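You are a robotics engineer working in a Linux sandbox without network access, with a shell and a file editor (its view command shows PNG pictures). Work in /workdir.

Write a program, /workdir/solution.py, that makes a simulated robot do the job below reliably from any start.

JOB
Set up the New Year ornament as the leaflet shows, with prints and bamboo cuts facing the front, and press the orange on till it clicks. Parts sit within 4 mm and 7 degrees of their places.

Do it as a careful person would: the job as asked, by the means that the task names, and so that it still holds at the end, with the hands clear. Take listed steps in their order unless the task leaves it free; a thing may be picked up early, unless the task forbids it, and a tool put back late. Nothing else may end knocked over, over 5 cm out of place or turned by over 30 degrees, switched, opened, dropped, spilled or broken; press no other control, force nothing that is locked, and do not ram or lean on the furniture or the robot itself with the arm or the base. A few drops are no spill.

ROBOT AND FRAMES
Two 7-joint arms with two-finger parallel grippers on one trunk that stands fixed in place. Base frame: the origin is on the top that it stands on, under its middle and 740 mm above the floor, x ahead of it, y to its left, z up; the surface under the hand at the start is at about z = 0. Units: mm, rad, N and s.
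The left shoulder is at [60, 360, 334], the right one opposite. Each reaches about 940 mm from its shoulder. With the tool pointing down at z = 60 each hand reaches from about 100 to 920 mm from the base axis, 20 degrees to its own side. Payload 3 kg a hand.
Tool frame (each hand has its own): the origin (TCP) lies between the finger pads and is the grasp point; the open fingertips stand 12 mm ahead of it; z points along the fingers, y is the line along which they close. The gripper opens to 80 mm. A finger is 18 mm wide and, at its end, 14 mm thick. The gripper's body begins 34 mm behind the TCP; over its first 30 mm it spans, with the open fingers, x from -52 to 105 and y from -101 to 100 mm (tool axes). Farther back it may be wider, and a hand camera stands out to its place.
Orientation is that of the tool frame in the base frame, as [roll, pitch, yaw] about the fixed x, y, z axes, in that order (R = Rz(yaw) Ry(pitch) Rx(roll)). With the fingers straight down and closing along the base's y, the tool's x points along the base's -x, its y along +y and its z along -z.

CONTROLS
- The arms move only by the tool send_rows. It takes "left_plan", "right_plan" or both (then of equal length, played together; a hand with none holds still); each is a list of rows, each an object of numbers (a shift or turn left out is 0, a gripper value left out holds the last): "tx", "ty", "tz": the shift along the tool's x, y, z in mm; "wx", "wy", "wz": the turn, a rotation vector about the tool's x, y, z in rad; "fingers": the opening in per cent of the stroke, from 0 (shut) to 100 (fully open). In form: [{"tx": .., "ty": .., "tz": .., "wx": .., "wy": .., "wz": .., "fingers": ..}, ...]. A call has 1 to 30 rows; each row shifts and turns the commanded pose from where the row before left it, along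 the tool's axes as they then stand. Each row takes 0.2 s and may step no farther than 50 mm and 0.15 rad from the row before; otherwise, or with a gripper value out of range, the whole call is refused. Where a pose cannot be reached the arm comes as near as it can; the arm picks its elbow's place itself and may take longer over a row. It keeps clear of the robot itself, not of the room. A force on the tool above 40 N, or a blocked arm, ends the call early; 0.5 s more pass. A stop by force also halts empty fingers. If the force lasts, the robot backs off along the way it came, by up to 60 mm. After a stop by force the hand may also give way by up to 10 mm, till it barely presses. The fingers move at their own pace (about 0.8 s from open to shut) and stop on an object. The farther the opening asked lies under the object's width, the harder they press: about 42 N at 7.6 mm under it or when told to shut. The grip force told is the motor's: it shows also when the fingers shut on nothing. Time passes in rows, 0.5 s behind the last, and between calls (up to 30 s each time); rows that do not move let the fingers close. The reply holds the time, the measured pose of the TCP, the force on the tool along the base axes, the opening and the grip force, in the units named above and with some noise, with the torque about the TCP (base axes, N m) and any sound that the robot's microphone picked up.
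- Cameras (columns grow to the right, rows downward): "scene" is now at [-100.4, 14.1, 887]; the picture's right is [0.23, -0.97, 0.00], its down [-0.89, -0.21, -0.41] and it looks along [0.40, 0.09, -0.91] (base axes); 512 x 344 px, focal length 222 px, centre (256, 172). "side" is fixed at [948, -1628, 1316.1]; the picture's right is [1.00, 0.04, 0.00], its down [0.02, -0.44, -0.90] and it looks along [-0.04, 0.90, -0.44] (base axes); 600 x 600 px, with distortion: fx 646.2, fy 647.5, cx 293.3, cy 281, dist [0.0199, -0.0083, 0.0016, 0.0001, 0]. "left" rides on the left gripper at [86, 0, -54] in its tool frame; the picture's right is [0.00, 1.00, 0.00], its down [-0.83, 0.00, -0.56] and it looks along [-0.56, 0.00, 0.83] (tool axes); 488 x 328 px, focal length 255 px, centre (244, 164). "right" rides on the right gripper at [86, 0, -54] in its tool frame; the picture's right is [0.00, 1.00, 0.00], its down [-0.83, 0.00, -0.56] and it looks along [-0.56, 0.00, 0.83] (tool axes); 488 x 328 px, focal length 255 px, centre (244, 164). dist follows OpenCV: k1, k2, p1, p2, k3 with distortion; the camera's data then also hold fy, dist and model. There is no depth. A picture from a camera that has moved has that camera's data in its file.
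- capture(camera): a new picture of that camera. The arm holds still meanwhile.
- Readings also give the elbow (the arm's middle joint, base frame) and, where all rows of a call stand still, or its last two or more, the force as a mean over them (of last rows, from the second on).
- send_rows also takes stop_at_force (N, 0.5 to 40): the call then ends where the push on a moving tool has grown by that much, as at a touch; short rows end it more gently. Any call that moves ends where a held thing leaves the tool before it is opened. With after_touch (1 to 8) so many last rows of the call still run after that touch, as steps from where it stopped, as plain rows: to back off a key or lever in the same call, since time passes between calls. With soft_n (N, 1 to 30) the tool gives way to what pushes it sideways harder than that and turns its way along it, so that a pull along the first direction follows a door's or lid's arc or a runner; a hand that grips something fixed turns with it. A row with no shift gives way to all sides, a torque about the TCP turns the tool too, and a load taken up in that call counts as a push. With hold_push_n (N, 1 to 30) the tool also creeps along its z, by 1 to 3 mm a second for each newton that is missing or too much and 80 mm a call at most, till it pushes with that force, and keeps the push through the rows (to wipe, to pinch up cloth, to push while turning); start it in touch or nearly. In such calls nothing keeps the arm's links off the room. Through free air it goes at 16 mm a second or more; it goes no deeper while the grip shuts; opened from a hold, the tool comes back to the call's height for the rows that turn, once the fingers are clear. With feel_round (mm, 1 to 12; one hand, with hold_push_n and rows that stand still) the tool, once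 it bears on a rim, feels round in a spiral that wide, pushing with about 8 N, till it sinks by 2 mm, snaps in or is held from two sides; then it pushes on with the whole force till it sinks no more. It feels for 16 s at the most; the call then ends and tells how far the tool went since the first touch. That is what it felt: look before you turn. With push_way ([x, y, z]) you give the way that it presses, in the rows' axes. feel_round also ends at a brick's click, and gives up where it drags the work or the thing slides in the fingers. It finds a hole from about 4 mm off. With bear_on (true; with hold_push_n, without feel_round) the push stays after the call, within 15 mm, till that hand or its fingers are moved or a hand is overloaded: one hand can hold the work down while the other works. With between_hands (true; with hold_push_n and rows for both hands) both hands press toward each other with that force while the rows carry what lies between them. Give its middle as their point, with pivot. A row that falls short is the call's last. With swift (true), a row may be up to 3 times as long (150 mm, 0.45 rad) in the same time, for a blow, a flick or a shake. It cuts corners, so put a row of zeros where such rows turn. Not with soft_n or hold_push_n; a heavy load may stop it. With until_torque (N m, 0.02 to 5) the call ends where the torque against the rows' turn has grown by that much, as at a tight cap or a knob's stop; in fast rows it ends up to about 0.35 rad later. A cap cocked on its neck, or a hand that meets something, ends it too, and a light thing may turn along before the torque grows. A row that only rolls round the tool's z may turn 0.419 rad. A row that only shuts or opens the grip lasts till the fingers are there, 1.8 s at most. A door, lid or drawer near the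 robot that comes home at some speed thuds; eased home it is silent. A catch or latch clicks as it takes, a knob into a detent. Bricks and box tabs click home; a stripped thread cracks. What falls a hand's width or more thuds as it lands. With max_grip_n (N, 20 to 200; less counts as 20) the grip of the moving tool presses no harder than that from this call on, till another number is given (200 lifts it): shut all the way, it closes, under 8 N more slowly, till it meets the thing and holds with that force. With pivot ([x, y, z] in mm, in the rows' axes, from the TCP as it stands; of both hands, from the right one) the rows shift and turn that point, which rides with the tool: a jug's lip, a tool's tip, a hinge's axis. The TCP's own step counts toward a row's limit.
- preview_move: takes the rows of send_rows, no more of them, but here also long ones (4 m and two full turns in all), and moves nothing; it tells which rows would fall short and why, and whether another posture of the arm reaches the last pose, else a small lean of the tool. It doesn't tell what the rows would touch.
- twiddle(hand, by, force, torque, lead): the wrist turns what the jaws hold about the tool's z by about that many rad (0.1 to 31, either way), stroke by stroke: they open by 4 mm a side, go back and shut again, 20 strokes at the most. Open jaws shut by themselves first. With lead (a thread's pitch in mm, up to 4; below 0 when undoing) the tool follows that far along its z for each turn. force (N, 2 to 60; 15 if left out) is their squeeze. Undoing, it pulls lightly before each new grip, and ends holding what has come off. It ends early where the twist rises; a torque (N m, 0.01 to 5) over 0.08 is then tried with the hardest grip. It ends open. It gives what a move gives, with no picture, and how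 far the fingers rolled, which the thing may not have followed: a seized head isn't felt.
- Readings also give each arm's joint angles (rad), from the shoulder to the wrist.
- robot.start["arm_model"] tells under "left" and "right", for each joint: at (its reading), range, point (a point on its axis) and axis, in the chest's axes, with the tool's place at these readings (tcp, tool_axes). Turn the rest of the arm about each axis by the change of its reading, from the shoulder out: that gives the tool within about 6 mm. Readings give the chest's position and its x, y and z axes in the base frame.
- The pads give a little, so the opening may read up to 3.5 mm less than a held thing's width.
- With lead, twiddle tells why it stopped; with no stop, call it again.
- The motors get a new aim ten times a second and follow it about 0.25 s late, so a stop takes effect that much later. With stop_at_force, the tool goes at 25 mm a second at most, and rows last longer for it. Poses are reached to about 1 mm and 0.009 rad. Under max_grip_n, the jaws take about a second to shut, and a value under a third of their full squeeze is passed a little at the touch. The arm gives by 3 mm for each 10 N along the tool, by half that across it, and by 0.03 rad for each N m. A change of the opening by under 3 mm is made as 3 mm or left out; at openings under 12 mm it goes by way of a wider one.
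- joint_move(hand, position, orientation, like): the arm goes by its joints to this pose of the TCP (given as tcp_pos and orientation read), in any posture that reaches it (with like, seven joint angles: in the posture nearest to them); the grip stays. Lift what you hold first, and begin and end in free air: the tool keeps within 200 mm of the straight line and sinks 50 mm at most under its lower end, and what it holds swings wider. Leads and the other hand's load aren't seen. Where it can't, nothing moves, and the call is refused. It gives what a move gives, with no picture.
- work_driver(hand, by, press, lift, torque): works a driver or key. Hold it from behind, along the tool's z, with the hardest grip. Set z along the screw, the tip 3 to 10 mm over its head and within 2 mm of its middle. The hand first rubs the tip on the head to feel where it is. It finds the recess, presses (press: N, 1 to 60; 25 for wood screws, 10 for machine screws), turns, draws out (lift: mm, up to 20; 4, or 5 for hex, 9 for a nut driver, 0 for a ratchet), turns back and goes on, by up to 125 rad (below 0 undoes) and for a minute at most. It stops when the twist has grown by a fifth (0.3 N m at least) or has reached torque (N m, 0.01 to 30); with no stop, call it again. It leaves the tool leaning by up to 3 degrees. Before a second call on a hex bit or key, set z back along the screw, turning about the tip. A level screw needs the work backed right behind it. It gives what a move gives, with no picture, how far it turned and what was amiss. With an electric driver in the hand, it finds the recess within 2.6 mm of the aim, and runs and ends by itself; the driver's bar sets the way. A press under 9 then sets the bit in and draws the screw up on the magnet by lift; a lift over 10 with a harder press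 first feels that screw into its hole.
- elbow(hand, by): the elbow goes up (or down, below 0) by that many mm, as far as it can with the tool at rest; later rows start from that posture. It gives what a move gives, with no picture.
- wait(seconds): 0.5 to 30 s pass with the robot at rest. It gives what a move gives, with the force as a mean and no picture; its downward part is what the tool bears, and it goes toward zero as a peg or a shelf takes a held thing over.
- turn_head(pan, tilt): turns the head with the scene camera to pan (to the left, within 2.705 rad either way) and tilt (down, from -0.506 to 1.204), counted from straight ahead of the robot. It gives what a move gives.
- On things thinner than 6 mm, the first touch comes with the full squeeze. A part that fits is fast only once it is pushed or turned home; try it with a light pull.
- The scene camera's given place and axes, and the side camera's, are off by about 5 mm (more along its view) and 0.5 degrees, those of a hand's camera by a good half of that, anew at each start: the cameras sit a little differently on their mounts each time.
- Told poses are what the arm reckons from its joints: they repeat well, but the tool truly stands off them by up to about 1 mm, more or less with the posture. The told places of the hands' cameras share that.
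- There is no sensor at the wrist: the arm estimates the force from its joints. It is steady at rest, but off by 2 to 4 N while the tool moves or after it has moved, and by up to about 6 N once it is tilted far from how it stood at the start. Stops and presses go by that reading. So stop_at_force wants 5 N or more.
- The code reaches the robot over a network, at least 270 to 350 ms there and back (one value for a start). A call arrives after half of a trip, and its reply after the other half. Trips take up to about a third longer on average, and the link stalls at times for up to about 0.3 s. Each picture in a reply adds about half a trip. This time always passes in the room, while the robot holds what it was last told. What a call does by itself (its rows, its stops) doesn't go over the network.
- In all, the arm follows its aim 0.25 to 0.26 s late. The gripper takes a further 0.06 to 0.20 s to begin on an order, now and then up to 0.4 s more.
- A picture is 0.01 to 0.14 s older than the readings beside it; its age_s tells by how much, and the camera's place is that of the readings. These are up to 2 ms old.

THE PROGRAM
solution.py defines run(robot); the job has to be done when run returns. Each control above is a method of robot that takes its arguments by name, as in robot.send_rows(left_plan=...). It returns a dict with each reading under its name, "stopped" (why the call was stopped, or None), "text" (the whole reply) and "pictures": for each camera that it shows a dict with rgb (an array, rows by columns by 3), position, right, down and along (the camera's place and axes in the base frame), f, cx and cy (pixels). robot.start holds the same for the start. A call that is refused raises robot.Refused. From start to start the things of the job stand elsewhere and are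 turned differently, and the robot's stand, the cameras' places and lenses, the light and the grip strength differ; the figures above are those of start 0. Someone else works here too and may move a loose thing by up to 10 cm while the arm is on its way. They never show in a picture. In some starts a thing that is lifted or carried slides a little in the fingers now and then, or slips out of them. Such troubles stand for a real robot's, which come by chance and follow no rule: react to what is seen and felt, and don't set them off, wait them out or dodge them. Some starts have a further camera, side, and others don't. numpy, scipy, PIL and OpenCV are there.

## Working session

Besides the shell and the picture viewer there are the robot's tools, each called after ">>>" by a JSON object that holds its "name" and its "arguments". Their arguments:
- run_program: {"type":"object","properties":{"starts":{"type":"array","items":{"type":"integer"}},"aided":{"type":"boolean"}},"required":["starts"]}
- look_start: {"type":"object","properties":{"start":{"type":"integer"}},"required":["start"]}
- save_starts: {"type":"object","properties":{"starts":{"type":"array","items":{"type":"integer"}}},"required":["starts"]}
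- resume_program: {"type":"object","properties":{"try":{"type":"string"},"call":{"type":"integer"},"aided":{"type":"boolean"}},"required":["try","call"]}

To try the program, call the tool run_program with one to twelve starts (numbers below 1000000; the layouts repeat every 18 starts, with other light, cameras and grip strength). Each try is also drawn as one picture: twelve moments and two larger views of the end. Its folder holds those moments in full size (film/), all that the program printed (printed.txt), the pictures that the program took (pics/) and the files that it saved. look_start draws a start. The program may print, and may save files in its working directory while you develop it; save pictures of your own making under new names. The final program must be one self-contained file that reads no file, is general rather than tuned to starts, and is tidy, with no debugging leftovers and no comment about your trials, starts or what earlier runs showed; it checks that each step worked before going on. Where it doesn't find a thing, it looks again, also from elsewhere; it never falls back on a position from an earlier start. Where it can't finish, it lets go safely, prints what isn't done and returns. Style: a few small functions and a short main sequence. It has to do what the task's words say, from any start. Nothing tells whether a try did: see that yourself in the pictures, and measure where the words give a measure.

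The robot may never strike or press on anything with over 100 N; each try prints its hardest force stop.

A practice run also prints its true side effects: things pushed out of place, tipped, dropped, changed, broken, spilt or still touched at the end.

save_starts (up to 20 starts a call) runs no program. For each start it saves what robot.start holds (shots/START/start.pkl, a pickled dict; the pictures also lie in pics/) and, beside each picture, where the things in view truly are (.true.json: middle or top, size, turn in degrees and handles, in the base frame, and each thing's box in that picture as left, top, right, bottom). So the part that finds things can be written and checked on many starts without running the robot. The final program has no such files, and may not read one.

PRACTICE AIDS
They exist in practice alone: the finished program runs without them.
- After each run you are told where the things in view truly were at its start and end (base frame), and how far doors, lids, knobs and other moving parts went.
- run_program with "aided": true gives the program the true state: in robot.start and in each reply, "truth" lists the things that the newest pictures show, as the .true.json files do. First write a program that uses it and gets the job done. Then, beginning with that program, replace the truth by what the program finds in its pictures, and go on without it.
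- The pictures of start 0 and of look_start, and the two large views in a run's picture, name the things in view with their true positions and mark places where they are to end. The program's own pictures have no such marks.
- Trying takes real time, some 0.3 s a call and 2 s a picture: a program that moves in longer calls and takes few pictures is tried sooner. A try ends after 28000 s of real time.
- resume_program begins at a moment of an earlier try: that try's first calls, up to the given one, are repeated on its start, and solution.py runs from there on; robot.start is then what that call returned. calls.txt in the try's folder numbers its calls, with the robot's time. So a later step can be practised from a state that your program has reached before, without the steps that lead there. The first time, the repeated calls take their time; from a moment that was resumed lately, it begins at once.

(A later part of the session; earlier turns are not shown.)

```bash
cd /workdir && ls && wc -l src/* && cat build.py dev_log.py && cat src/a_base.py src/b_shape.py src/c_parts.py
```

```text
__pycache__
_joined.py
build.py
calib.py
cand_scre.pkl
cand_tray.pkl
crop.py
dev_drop0.py
dev_log.py
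dev_probe.py
dev_slip.py
dev_survey.py
devlib.py
dims.py
ed.py
kin.py
lay.py
layouts.pkl
leaf.npy
leafviews.pkl
lib.py
m1.py
m2.py
measure.py
mont.py
o1.txt
o2.txt
o32.txt
old
ortho.py
pics
r1.py
r2.py
r3.py
r4.py
refine.py
routes
runs
shots
show.py
show2.py
solution.py
src
start0
stats.py
t1.py
t10.py
t11.py
t12.py
t13.py
t14.py
t15.py
t16.py
t17.py
t18.py
t19.py
t2.py
t20.py
t21.py
t3.py
t30.py
t31.py
t32.py
t33.py
t34.py
t35.py
t36.py
t37.py
t38.py
t39.py
t4.py
t40.py
t41.py
t42.py
t43.py
t44.py
t45.py
t46.py
t47.py
t48.py
t49.py
t5.py
t50.py
t51.py
t52.py
t53.py
t54.py
t55.py
t56.py
t6.py
t7.py
t8.py
t9.py
  100 src/a_base.py
  124 src/b_shape.py
  174 src/c_parts.py
  232 src/d_vision.py
  102 src/e_arm.py
  265 src/f_motion.py
  258 src/g_find.py
  142 src/h_grasp.py
  182 src/i_job.py
  208 src/j_main.py
 1787 total
"""python build.py [dev.py ...]: joins src/*.py (and any dev files) into solution.py"""
import glob,sys
parts=[open(f).read().strip('\n') for f in sorted(glob.glob('/workdir/src/*.py'))+sys.argv[1:]]
text='\n\n\n'.join(parts)+'\n'
if len(sys.argv)==1: text=''.join(l for l in text.splitlines(True) if not l.lstrip().startswith('LOG('))
open('/workdir/solution.py','w').write(text)
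import pickle,time,traceback
np.set_printoptions(precision=1,suppress=True,linewidth=200)
_NAMES={'lacquer board':'board','offering stand foot':'foot','offering tray':'tray','straw tub':'tub','bamboo bundle':'bamboo','sake barrel':'barrel','gold screen':'screen','red fan':'fan','greeting plaque':'plaque','toy orange':'orange','ornament holder':'holder'}
_S=dict(truth=[],n=0,t0=time.time(),log=open('log.txt','w'),shots=0)
def _p(*a): builtins.print(*a,file=_S['log'],flush=True)
import builtins
def print(*a,**k):
    builtins.print(*a,file=_S['log'],flush=True)
    if not str(a[0]).startswith('Trying'): builtins.print(*a)
def _truth_err(thing):
    T=thing.world(); c=apply(T,thing.shape.middle)
    u=[u for u in _S['truth'] if _NAMES.get(u['name'],u['name'])==thing.name]
    if not u: return ''
    u=min(u,key=lambda u:norm(u['centre']-c)); p=thing.kind.period or 1e-3
    return 'err %s yaw %.0f tilt %.0f/%s'%(c-u['centre'],(yaw_of(T)/DEG-u['yaw']+p/2)%p-p/2,np.arccos(min(T[2,2],1))/DEG,u['tilt'])
def LOG(what,cell,t,shots,seat=None):
    if shots is None: return _p('       ',what,'c%d'%_S.get('calls',0) if 'TROUBLE' in what else '')
    _S['n']+=1; n=_S['n']; head='%3d c%d t%.0f'%(n,_S.get('calls',0),time.time()-_S['t0'])
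    if t is None:
        for t in cell.things: _p(head,what,t.name,t.world()[:3,3],'%.0f'%(yaw_of(t.world())/DEG),_truth_err(t))
        return
    m=''
    if shots:
        m='merit %.2f '%seen(cell,shots,t)+' '.join('%s%.2f/%d'%(s.arm.side[0],*support([s],[t],cell.things)) for s in shots)
        state=dict(what=what,thing=cell.things.index(t),base=cell.things.index(seat.base) if seat else None,things=[(x.name,x.world()) for x in cell.things],truth=_S['truth'],
                   shots=[dict(side=s.arm.side,jpg=cv2.imencode('.png',s.raw)[1],f=s.f,centre=s.centre,stance=s.stance.T,tool=s.tool,mount=s.arm.mount.T,gain=s.arm.gain,balls=s.balls,table=s.table,width=s.width,load=s.arm.load is t) for s in shots])
        pickle.dump(state,open('s%03d.pkl'%n,'wb'))
    arm=[a for a in cell.arms if a.load is t]
    _p(head,t.name,what,m,'miss',seat.miss() if seat else '',_truth_err(t) if shots else '','slip %s'%(twist(t.T@inv(_S.get('held',t.T)))*[1,1,1,57,57,57]) if arm and shots else '')
    if arm and 'held' not in _S: _S['held']=t.T
    if 'gripped' in what: _S.pop('held',0)
_run,_init,_call=run,Shot.__init__,Cell.call
def _keep(self,arm,picture,*a):
    _init(self,arm,picture,*a); self.raw=picture['rgb']; self.tool=arm.tool; self.width=arm.width
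Shot.__init__=_keep
def _logged(self,control,**k):
    h=len(self.heard)
    try: r=_call(self,control,**k)
    except NoWay as e:
        if control=='joint_move':
            arm=self.arms[k['hand']=='right']
            _p('    REFUSED',arm.side,'from',np.round(arm.q,2).tolist(),'to',np.round(k['like'],2).tolist(),'other',np.round(self.other(arm).q,2).tolist(),'room',self.room(arm,np.array(k['like'])),'load',arm.load and arm.load.name,str(e)[-60:])
        raise
    finally: _S['calls']=_S.get('calls',0)+1
    if r: _p('    stopped:',control,r[:90])
    if self.heard[h:]: _p('    heard:',self.heard[h:])
    return r
Cell.call=_logged
def run(robot):
    cap=robot.capture
    def capture(**k):
        r=cap(**k); _S['calls']=_S.get('calls',0)+1
        for t in r.get('truth') or []:
            same=[u for u in _S['truth'] if u['name']==t['name']]
            if len(same)>=(2 if t['name'] in('straw tub','bamboo bundle') else 1) or any(norm(np.subtract(u['centre'],t['centre']))<15 for u in same):
                seen_now=[x['centre'] for x in r['truth'] if x is not t]
                same=[u for u in same if u['centre'] not in seen_now] or same
                _S['truth'].remove(min(same,key=lambda u:norm(np.subtract(u['centre'],t['centre']))))
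            _S['truth']=_S['truth']+[t]
        return r
    robot.capture=capture
    try: _run(robot)
    except Exception:
        _p(traceback.format_exc()); print(traceback.format_exc()[-400:])
"""Sets up the New Year ornament.

Every thing is known as a small mesh. The hands' cameras find the meshes by colour and fit them by their
edges. One hand carries a part while the other hand's camera watches it go into its place.
Lengths are in mm and angles in rad; a pose is a 4 x 4 matrix, and the front of a thing is its -y.
"""
import copy
import functools
import itertools

import cv2
import numpy as np
from scipy.spatial import ConvexHull
from scipy.spatial.transform import Rotation

DEG = np.pi / 180
X, Y, Z = np.eye(3)
DICE = np.random.default_rng(0)


class Trouble(Exception):
    """A step did not work out."""


class NoWay(Trouble):
    """An arm cannot get there."""


class Lost(Trouble):
    """A thing has to be looked for again."""

    def __init__(self, thing):
        super().__init__(f'the {thing.name} is not where it was')
        thing.lost = True


# ---------------------------------------------------------------- poses

def frame(axes, origin):
    """Poses from rotation matrices and origins."""
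    T = np.zeros(np.broadcast_shapes(np.shape(axes)[:-2], np.shape(origin)[:-1]) + (4, 4))
    T[..., :3, :3], T[..., :3, 3], T[..., 3, 3] = axes, origin, 1
    return T


def spin(axis, angle):
    """Rotation matrices about a unit axis."""
    K, angle = np.cross(np.eye(3), axis), np.asarray(angle)[..., None, None]
    return np.eye(3) + np.sin(angle) * K + (1 - np.cos(angle)) * (K @ K)


def pose(shift=(0, 0, 0), turn=(0, 0, 0)):
    return frame(Rotation.from_rotvec(turn).as_matrix(), shift)


def flat(x=0, y=0, z=0, yaw=0):
    return frame(spin(Z, yaw), np.stack(np.broadcast_arrays(x, y, z), -1))


def inv(T):
    axes = np.swapaxes(T[..., :3, :3], -1, -2)
    return frame(axes, -(axes @ T[..., :3, 3:])[..., 0])


def apply(T, points):
    """The points (or one point) as carried by each pose."""
    if np.ndim(points) == 1:
        return T[..., :3, :3] @ points + T[..., :3, 3]
    return points @ np.swapaxes(T[..., :3, :3], -1, -2) + T[..., None, :3, 3]


def twist(T):
    """Shift and rotation vector of a pose."""
    return np.r_[T[:3, 3], Rotation.from_matrix(T[:3, :3]).as_rotvec()]


def apart(A, B):
    """Distance and angle between two poses."""
    return norm(twist(inv(A) @ B).reshape(2, 3))


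def yaw_of(T):
    return np.arctan2(T[1, 0] - T[0, 1], T[0, 0] + T[1, 1])


def dot(a, b):
    return np.einsum('...k,...k->...', a, b)


def norm(v):
    return np.sqrt(dot(v, v))


def unit(v):
    return v / np.maximum(norm(v), 1e-9)[..., None]


def grid(*values):
    """All combinations of the values, a row each."""
    return np.array(list(itertools.product(*values)), float)
# ---------------------------------------------------------------- meshes and blocks

def circle(r, n=32):
    a = np.arange(n) * 2 * np.pi / n
    return r * np.c_[np.cos(a), np.sin(a)]


def arc(r, half_angle, n=13):
    """Points on a circle, left and right of its top."""
    a = np.linspace(half_angle, -half_angle, n)
    return r * np.c_[np.sin(a), np.cos(a)]


def rect(a, b):
    return np.array([[a, -b], [a, b], [-a, b], [-a, -b]], float)


def octagon(half, cut):
    corner = np.array([[half, half - cut], [half - cut, half]])
    return np.vstack([corner @ spin(Z, k * np.pi / 2)[:2, :2].T for k in range(4)])


def loft(*rows, at=np.eye(4)):
    """A skin over rows of (outline, height, colour up to the next outline), running out, up and in."""
    points = np.array([np.c_[line, np.broadcast_to(z, len(line))] for line, z, _ in rows])
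    return apply(at, points), np.array([colour for _, _, colour in rows[:-1]], float)


def lathe(*rows, at=np.eye(4), n=32):
    return loft(*[(circle(r, n), z, colour) for r, z, colour in rows], at=at)


def slab(line, low, high, side, top=None, at=np.eye(4)):
    top, hub = top or side, line * 0 + line.mean(0)
    return loft((hub, low, side), (line, low, side), (line, high, top), (hub, high, top), at=at)


def decal(line, z, colour, at):
    line = np.array(line, float)
    return loft((line, z, colour), (line * 0 + line.mean(0), z, colour), at=at)


def tube(outer, inner, low, high, side, top, inside, at=np.eye(4)):
    rows = (outer, low, side), (outer, high, top), (inner, high, inside), (inner, low, top), (outer, low, top)
    return loft(*rows, at=at)


def cast(faces, rays):
    """The nearest triangle along each ray from the origin, and 1 / its depth (0 for a miss)."""
    if not len(faces):
        return np.zeros(len(rays), int), np.zeros(len(rays))
    solve = np.linalg.inv(faces).transpose(2, 0, 1).astype(np.float32)
    a, b, c = rays.astype(np.float32) @ solve.transpose(0, 2, 1)
    nearness = (a + b + c) * (np.minimum(np.minimum(a, b), c) >= 0)
    return nearness.argmax(1), nearness.max(1)


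class Shape:
    """Coloured triangles, the edges that may show in a picture, and dots spread over the surface."""
    SIDES = unit(np.delete(grid(*[(-1, 0, 1)] * 3), 13, 0))

    def __init__(self, *skins):
        faces, colours, ends, sides, marked = [], [], [], [], []
        for points, colour in skins:
            ahead = np.roll(points, -1, 1)
            normal = unit(np.cross(ahead[1:] - points[:-1], points[1:] - ahead[:-1]))
            for corners in ((points[:-1], ahead[:-1], ahead[1:]), (points[:-1], ahead[1:], points[1:])):
                faces.append(np.stack(corners, 2).reshape(-1, 3, 3))
                colours.append(np.repeat(colour, points.shape[1], 0))
            change = np.r_[True, (colour[1:] != colour[:-1]).any(1), True]
            padded = np.concatenate([normal[:1], normal, normal[-1:]])
            ends += [np.stack([points, ahead], 2), np.stack([points[:-1], points[1:]], 2)]
            sides += [np.stack([padded[:-1], padded[1:]], 2), np.stack([np.roll(normal, 1, 1), normal], 2)]
            marked += [np.repeat(change, points.shape[1]), np.zeros(normal[..., 0].size, bool)]
        faces, colours = np.concatenate(faces), np.concatenate(colours)
        span = np.cross(faces[:, 1] - faces[:, 0], faces[:, 2] - faces[:, 0]) / 2
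        real = norm(span) > 1e-6
        self.faces, self.colours, self.normals = faces[real], colours[real], unit(span[real])
        self.ends, self.sides = (np.concatenate([a.reshape(-1, 2, 3) for a in part]) for part in (ends, sides))
        self.marked = np.concatenate(marked) | (dot(self.sides[:, 0], self.sides[:, 1]) < 0.75)
        self.corners = np.unique(self.faces.reshape(-1, 3).round(1), axis=0)
        self.middle = (self.corners.min(0) + self.corners.max(0)) / 2
        self.radius = norm(self.corners - self.middle).max()
        self.scatter(norm(span[real]))

    def scatter(self, areas, n=1500):
        """Spreads the dots evenly, and notes for each of SIDES which of them the shape does not hide from there."""
        a, b, c = np.outer([0.8191725, 0.6710436, 0.5497005], np.arange(n) + 0.5) % 1
        which = np.searchsorted(np.cumsum(areas), a * areas.sum())
        self.dots = np.einsum('cn,nck->nk', [1 - b ** 0.5, b ** 0.5 * c, b ** 0.5 * (1 - c)], self.faces[which])
        self.dot_faces, self.area, self.shown = which, areas.sum(), np.zeros((len(self.SIDES), n), bool)
        for side, shown in zip(self.SIDES, self.shown):
            eye = self.middle + 6 * self.radius * side
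            faces, rays = self.faces - eye, self.dots - eye
            nearness = cast(faces[dot(self.normals, faces[:, 0]) < -1e-3], rays)[1]
            shown[:] = (nearness < 1 + 0.05 / norm(rays)) | (abs(dot(self.normals[which], unit(rays)) - 0.1) < 0.2)

    def lit(self, T, faces):
        """The faces' colours under light from above."""
        return self.colours[faces] * (1 - np.outer(1 - self.normals[faces] @ T[2, :3], [0.31, 0.365, 0.44]))


def block(a, b, low, high, at=np.eye(4), corner=0, wall=1000):
    """Something to keep clear of: a box of half sizes a and b, perhaps with round corners or hollow."""
    return at @ flat(z=(low + high) / 2), np.array([a, b, (high - low) / 2]), corner, wall


def drum(r, low, high, at=np.eye(4)):
    return block(r, r, low, high, at, corner=r)


def clearance(spheres, blocks, floor=0, far=50):
    """Least distance of each set of balls from the blocks and a level floor, up to `far`."""
    centres, radii = spheres.reshape(-1, 4)[:, :3], spheres.reshape(-1, 4)[:, 3]
    least = np.minimum(centres[:, 2] - radii - floor, far)
    low = np.flatnonzero(centres[:, 2] - radii < far + max([T[2, 3] + abs(T[2, :3]) @ h for T, h, _, _ in blocks] + [0]))
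    for T, half, corner, wall in blocks:
        near = low[norm(centres[low] - T[:3, 3]) - radii[low] < norm(half) + far]
        x, y, z = (abs((centres[near] - T[:3, 3]) @ T[:3, :3]) - half + [corner, corner, 0]).T
        side = np.where((x > 0) & (y > 0), np.hypot(x, y), np.maximum(x, y)) - corner
        side = np.maximum(side, -side - wall)
        distance = np.where((side > 0) & (z > 0), np.hypot(side, z), np.maximum(side, z))
        least[near] = np.minimum(least[near], distance - radii[near])
    return least.reshape(spheres.shape[:-1]).min(-1)
# ---------------------------------------------------------------- the things

PAD = 55
TABLE, BLACK, INK, WHITE, PAPER = (190, 165, 125), (51, 51, 51), (58, 52, 46), (209, 210, 206), (205, 206, 203)
GOLD, BRASS, GILT, RED, ORANGE = (190, 155, 72), (74, 58, 30), (210, 164, 77), (185, 60, 55), (195, 116, 48)
WOOD, BEECH, DIM_WOOD, BROWN = (187, 168, 130), (160, 133, 97), (128, 113, 86), (140, 110, 75)
STRAW, ROPE, CREAM, SHADE = (160, 134, 85), (85, 72, 44), (196, 186, 153), (82, 68, 50)
GREEN, PINE, CUT, PITH = (75, 129, 62), (46, 62, 43), (218, 215, 172), (180, 172, 122)
GREY, KHAKI, OCHRE, SEPIA = (90, 89, 89), (155, 140, 95), (105, 82, 45), (95, 80, 68)
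UPRIGHT = pose(turn=(np.pi / 2, 0, 0))
LEAN = pose((0, -96.3, 0), (62 * DEG, 0, 0))
POLES = ((0, 6, 92), (-5.3, -3.1, 74), (5.3, -3.1, 60))
RINGS = ((-100, 18, 19), (100, 18, 19), (80, -50, 17))
BOARD_TOP, BOARD_CORNERS = 14, np.c_[rect(138, 82), [8] * 4]
ALL_ROUND, ACROSS, ALONG = range(0, 360, 10), (0, 180), (90, 270)


class Kind:
    """A mesh, its blocks, and its holds: (point, width, headings of the hand, dislike).

    `period` is the turn in degrees after which it looks the same, 0 for a round thing; `yaws` are the ways
    it may face, and `rests` the ways it may lie after a fall."""
    origin = np.eye(4)

    def __init__(self, name, skins, blocks, holds=(), period=360, yaws=None, rests=()):
        self.name, self.skins, self.blocks, self.holds, self.period = name, skins, blocks, holds, period
        self.shape, self.yaws, self.rests = Shape(*skins), np.array(yaws or range(0, period or 1, 15)) * DEG, rests


def joined(members):
    """One kind for a group of (kind, pose). It stands for the first of them."""
    skins = [(apply(T, points), colours) for kind, T in members for points, colours in kind.skins]
    (first, T), *others = members
    group = Kind(first.name, skins, [], period=360 if others or T[2, 2] < 0.9 else first.period)
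    group.origin = T
    return group


def on_side(radius, length, step):
    """The poses of a thing that lies on its side, rolled by steps of so many degrees."""
    return flat(z=radius) @ UPRIGHT @ flat(z=-length / 2, yaw=np.arange(0, 360, step) * DEG)


def clips(y, low, high, side, top):
    return [slab(rect(10, 1.7), low, high, side, top, flat(x, y + k)) for x in (-60, 60) for k in (-4.8, 4.8)]


def turned(colour, radii, heights):
    return lathe(*[(r, z, colour) for r, z in zip(radii, heights)], n=40)


def pole(x, y, z):
    outer, inner = circle(5.3, 16), circle(3.3, 16)
    return loft((outer, 28, GREEN), (outer, z + 1.6 * outer[:, 1], CUT), (inner, z + 1.6 * inner[:, 1], PITH),
                (inner * 0, z, PITH), at=flat(x, y))


def sketch(x, y, size, board, screen=None):
    """One of the leaflet's drawings of the board, perhaps with the screen on it."""
    corners = np.array([[-39, -3], [23, -17], [40, 3], [-24, 17], [-16, 10], [32, 2], [32, 35], [-16, 44]]) * size + [x, y]
    return [decal(corners[:4], 0.1, board, LEAN)] + [decal(corners[4:], 0.2, screen, LEAN) for _ in range(bool(screen))]


def hold_on_poles(heading):
    across = spin(Z, heading * DEG)[:, 1]
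    offsets = np.array(POLES) @ across
    middle = 56 * Z + across * (offsets.max() + offsets.min()) / 2
    return middle, np.ptp(offsets) + 10.4, [heading], (heading % 60 > 0) / 2


BOARD = Kind('board', [
    slab(rect(137.8, 81.8), -1, 13, BLACK), slab(octagon(22.8, 5), 14, 21, BLACK), *clips(70, 14, 31, BRASS, GOLD),
    *[tube(circle(r + 2), circle(r), 14, 22, BRASS, GOLD, BRASS, flat(x, y)) for x, y, r in RINGS],
    tube(rect(16.5, 6), rect(14.4, 3.9), 14, 26, BRASS, GOLD, BRASS, flat(-80, -52)),
    *[slab(rect(2.5, 6.4), 14, 26.5, BRASS, GOLD, flat(x, 70)) for x in (-103.5, 103.5)]],
    [block(138, 82, 0, 14), block(23, 23, 0, 21), block(106, 7, 0, 32, flat(0, 70)), block(17, 6, 0, 27, flat(-80, -52)),
     *[drum(r + 2, 0, 22, flat(x, y)) for x, y, r in RINGS]], [((0, 0, 27.5), 45.6, ACROSS + ALONG, 0)])
HOLDER = Kind('holder', [
    slab(rect(130, 45), 0, 8, BEECH, (175, 148, 109)), *clips(30, 8, 28, BEECH, BEECH),
    tube(rect(9.5, 5.5), rect(7.3, 3.4), 8, 26, BEECH, BEECH, DIM_WOOD, flat(-50, -30)),
    tube(rect(16.5, 6), rect(14.4, 3.9), 8, 22, BEECH, BEECH, DIM_WOOD, flat(60, -30))],
    [block(130, 45, 0, 28)])
LEAFLET = Kind('leaflet', [
    slab(rect(210, 148.5) + [0, 151.5], -1.5, 0, PAPER, at=LEAN), *sketch(-149, 220, 1.08, BLACK),
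    *sketch(-50, 207, 0.83, GREY, OCHRE), *sketch(149, 207, 0.85, GREY, KHAKI), *sketch(-27, 37, 1.29, BLACK, OCHRE),
    *sketch(49, 120, 1, GREY, KHAKI), *sketch(150, 120, 1, GREY, KHAKI), *sketch(-152, 32, 1, GREY, KHAKI),
    *[decal(rect(a, b) + [x, y], 0.1, colour, LEAN) for x, y, a, b, colour in (
        (126, 49.5, 57, 34.5, BLACK), (-144, 130, 42, 31, KHAKI), (-43, 126, 43, 27, KHAKI), (60, 228, 38, 21, KHAKI),
        (48, 197, 46, 9, GREY))], decal(octagon(21, 7) + [126, 49], 0.2, KHAKI, LEAN)],
    [block(215, 152, -60, 6, LEAN @ flat(0, 150)), block(215, 60, 0, 170, flat(0, 45))], yaws=range(-135, -40, 10))
FOOT = Kind('foot', [
    tube(octagon(27, 7.6), octagon(24.5, 6.2), 0, 44, WOOD, WOOD, DIM_WOOD), slab(octagon(24.5, 6.2), 0, 0.2, SHADE),
    *[slab(circle(7, 16) + [0, 22], 26, 27.1, SHADE, at=flat(yaw=k * np.pi / 2) @ UPRIGHT) for k in range(4)]],
    [block(27, 27, 0, 44, corner=8)], [((0, 0, 30), 54, ACROSS + ALONG, 0)], period=90, rests=on_side(27, 44, 360))
SCREEN = Kind('screen', [
    slab(rect(99.9, 1.9), 0, 124.9, SEPIA, INK), decal(rect(97.7, 60) + [0, 62.4], 2, GILT, UPRIGHT),
    decal(circle(12.2, 16) + [64.3, 102.2], 2.1, RED, UPRIGHT)],
    [block(100, 2, 0, 125)], [((-32, 0, 106), 4, [0], 0), ((32, 0, 106), 4, [180], 0), ((0, 0, 106), 4, ACROSS, 3)])
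TRAY = Kind('tray', [
    loft((octagon(0, 0), 7.3, WOOD), (octagon(50, 16), 7.3, WOOD), (octagon(50, 16), 25, WOOD),
         (octagon(47, 14.2), 25, DIM_WOOD), (octagon(47, 14.2), 11, BEECH), (octagon(0, 0), 11, BEECH)),
    slab(octagon(22.8, 5), 0, 7.3, DIM_WOOD), lathe((45, 11.2, RED), (38, 11.2, WHITE), (0, 11.2, WHITE), n=4),
    slab(circle(6, 16), 11, 21.5, WOOD, at=flat(0, -5)),
    tube(rect(9.5, 5.5), rect(7.35, 3.45), 11, 29, (135, 50, 45), RED, (110, 35, 35), flat(0, 38))],
    [block(50, 50, 8, 25, corner=22, wall=3), block(50, 50, 8, 11, corner=22), drum(6, 0, 21.5, flat(0, -5)),
     block(9.5, 5.5, 11, 29, flat(0, 38))],
    [((0, -5, 25.5), 12, ALL_ROUND, 0.5), ((0, -48.5, 25.5), 3, ACROSS, 0),
     ((-48.5, 0, 25.5), 3, ALONG, 0), ((48.5, 0, 25.5), 3, ALONG, 0)])
LARGE = Kind('large mochi', [
    turned(WHITE, (7, 22, 26.9, 29, 28, 26.9, 23.6, 17.9, 10, 5, 5, 4, 0),
           (0, 0, 1.8, 6.5, 14.4, 18.7, 22.6, 25.2, 25.7, 25.7, 32.2, 33.8, 33.8))],
    [drum(29, 0, 26), drum(5, 0, 34)], [((0, 0, 20), 58, ALL_ROUND, 0)], period=0)
FAN = Kind('fan', [
    slab(np.vstack([[0, 40], arc(56, 58 * DEG) + [0, 50]]), -1.5, 1.5, RED, at=UPRIGHT), slab(rect(5.9, 2), 0, 50, INK),
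    slab(circle(11, 16) + [0, 89], 1, 1.7, GILT, at=UPRIGHT)],
    [block(6, 2, 0, 60), block(30, 1.5, 55, 106), block(48, 1.5, 68, 96)],
    [((0, 0, 88), 3, ACROSS, 0), ((0, 0, 37), 12, ALONG, 10)], rests=on_side(2, 106, 180))
SMALL = Kind('small mochi', [
    turned(WHITE, (6, 17.6, 21.1, 22.9, 22.1, 21.1, 18.5, 14.2, 8, 3.5, 3.5, 2.5, 0),
           (0, 0, 1.8, 5.5, 12.2, 15.6, 18.7, 20.9, 21.2, 21.2, 27.6, 29, 29))],
    [drum(23, 0, 22), drum(4, 0, 29)], [((0, 0, 17), 46, ALL_ROUND, 0)], period=0)
FRUIT = Kind('orange', [
    turned(ORANGE, (4, 7, 10.9, 13.8, 15.2, 14.5, 12.4, 8.8, 3, 0), (0, 0, 2.6, 6.2, 11, 15.8, 19.5, 22.5, 24.2, 24.2))],
    [drum(15, 0, 25)], [((0, 0, 16.5), 30, ALL_ROUND, 0)], period=0)
TUB = Kind('tub', [
    lathe((0, 0, STRAW), (16.7, 0, STRAW), (17.2, 12.1, ROPE), (17.2, 15.5, STRAW), (17.2, 25.1, ROPE),
          (17.2, 28.5, STRAW), (17.1, 33.8, STRAW), (13.7, 33.8, ROPE), (12.8, 5, (46, 37, 23)), (0, 5, ROPE))],
    [drum(17, 0, 34)], [((0, 0, 30), 34, ALL_ROUND, 0)], period=0, rests=on_side(17, 34, 360))
BAMBOO = Kind('bamboo', [slab(circle(11.5), 0, 28, PINE), *[pole(*p) for p in POLES]],
              [drum(11.5, 0, 36), *[drum(5.2, 0, z + 8, flat(x, y)) for x, y, z in POLES]],
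              [hold_on_poles(heading) for heading in ALL_ROUND], rests=on_side(11.5, 100, 40))
BARREL = Kind('barrel', [
    lathe((0, 0, CREAM), (14.3, 0, CREAM), (15.9, 10, BROWN), (15.9, 11.8, CREAM), (16.2, 21, CREAM),
          (15.5, 32.7, BROWN), (15.5, 34.7, CREAM), (15, 36, CREAM), (0, 36, CREAM)),
    loft(*[(-np.vstack([arc(16.4, 37 * DEG, 9), arc(15, 37 * DEG, 9)[::-1]]), z, RED) for z in (11.8, 32.4)])],
    [drum(16, 0, 36)], [((0, 0, 30), 32, ALL_ROUND, 0)], rests=on_side(16, 36, 60))
PLAQUE = Kind('plaque', [
    slab(rect(13, 2.5), 0, 66, WOOD), decal([(9, 42.3), (8.4, 60.3), (-3.5, 60.3), (-7, 55), (-7, 42.3)], 2.6, SEPIA, UPRIGHT),
    decal([(5.4, 16.7), (8.5, 24), (8, 35), (-8, 35), (-8.7, 24), (-5.6, 16.7)], 2.6, INK, UPRIGHT)],
    [block(13, 2.5, 0, 66)], [((0, 0, 52), 26, ALONG, 0), ((0, 0, 52), 5, ACROSS, 0)], rests=on_side(2.5, 66, 180))
SLOTS = {SCREEN: flat(0, 30, 8), FAN: flat(-50, -30, 8), PLAQUE: flat(60, -30, 8)}


class Node:
    """A pose within a parent's; a fit to pictures may adjust it."""

    def __init__(self, T=np.eye(4), parent=None):
        self.T, self.parent = T, parent

    def chain(self):
        return (self.parent.chain() if self.parent else []) + [self]

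    def world(self):
        return self.parent.world() @ self.T if self.parent else self.T

    def attach(self, parent, T=None):
        """Hands it to another parent, at the given pose in the base frame or where it is."""
        T = self.world() if T is None else T
        self.parent, self.T = parent, inv(parent.world()) @ T if parent else T


class Thing(Node):
    def __init__(self, kind, T=np.eye(4), parent=None):
        super().__init__(T, parent)
        self.kind, self.shape, self.name, self.lost = kind, kind.shape, kind.name, False

    def blocks(self):
        return [(self.world() @ T, *rest) for T, *rest in self.kind.blocks]

    def centre(self):
        return apply(self.world(), self.shape.middle)

    def upright(self):
        return self.world()[2, 2] > np.cos(15 * DEG)
```

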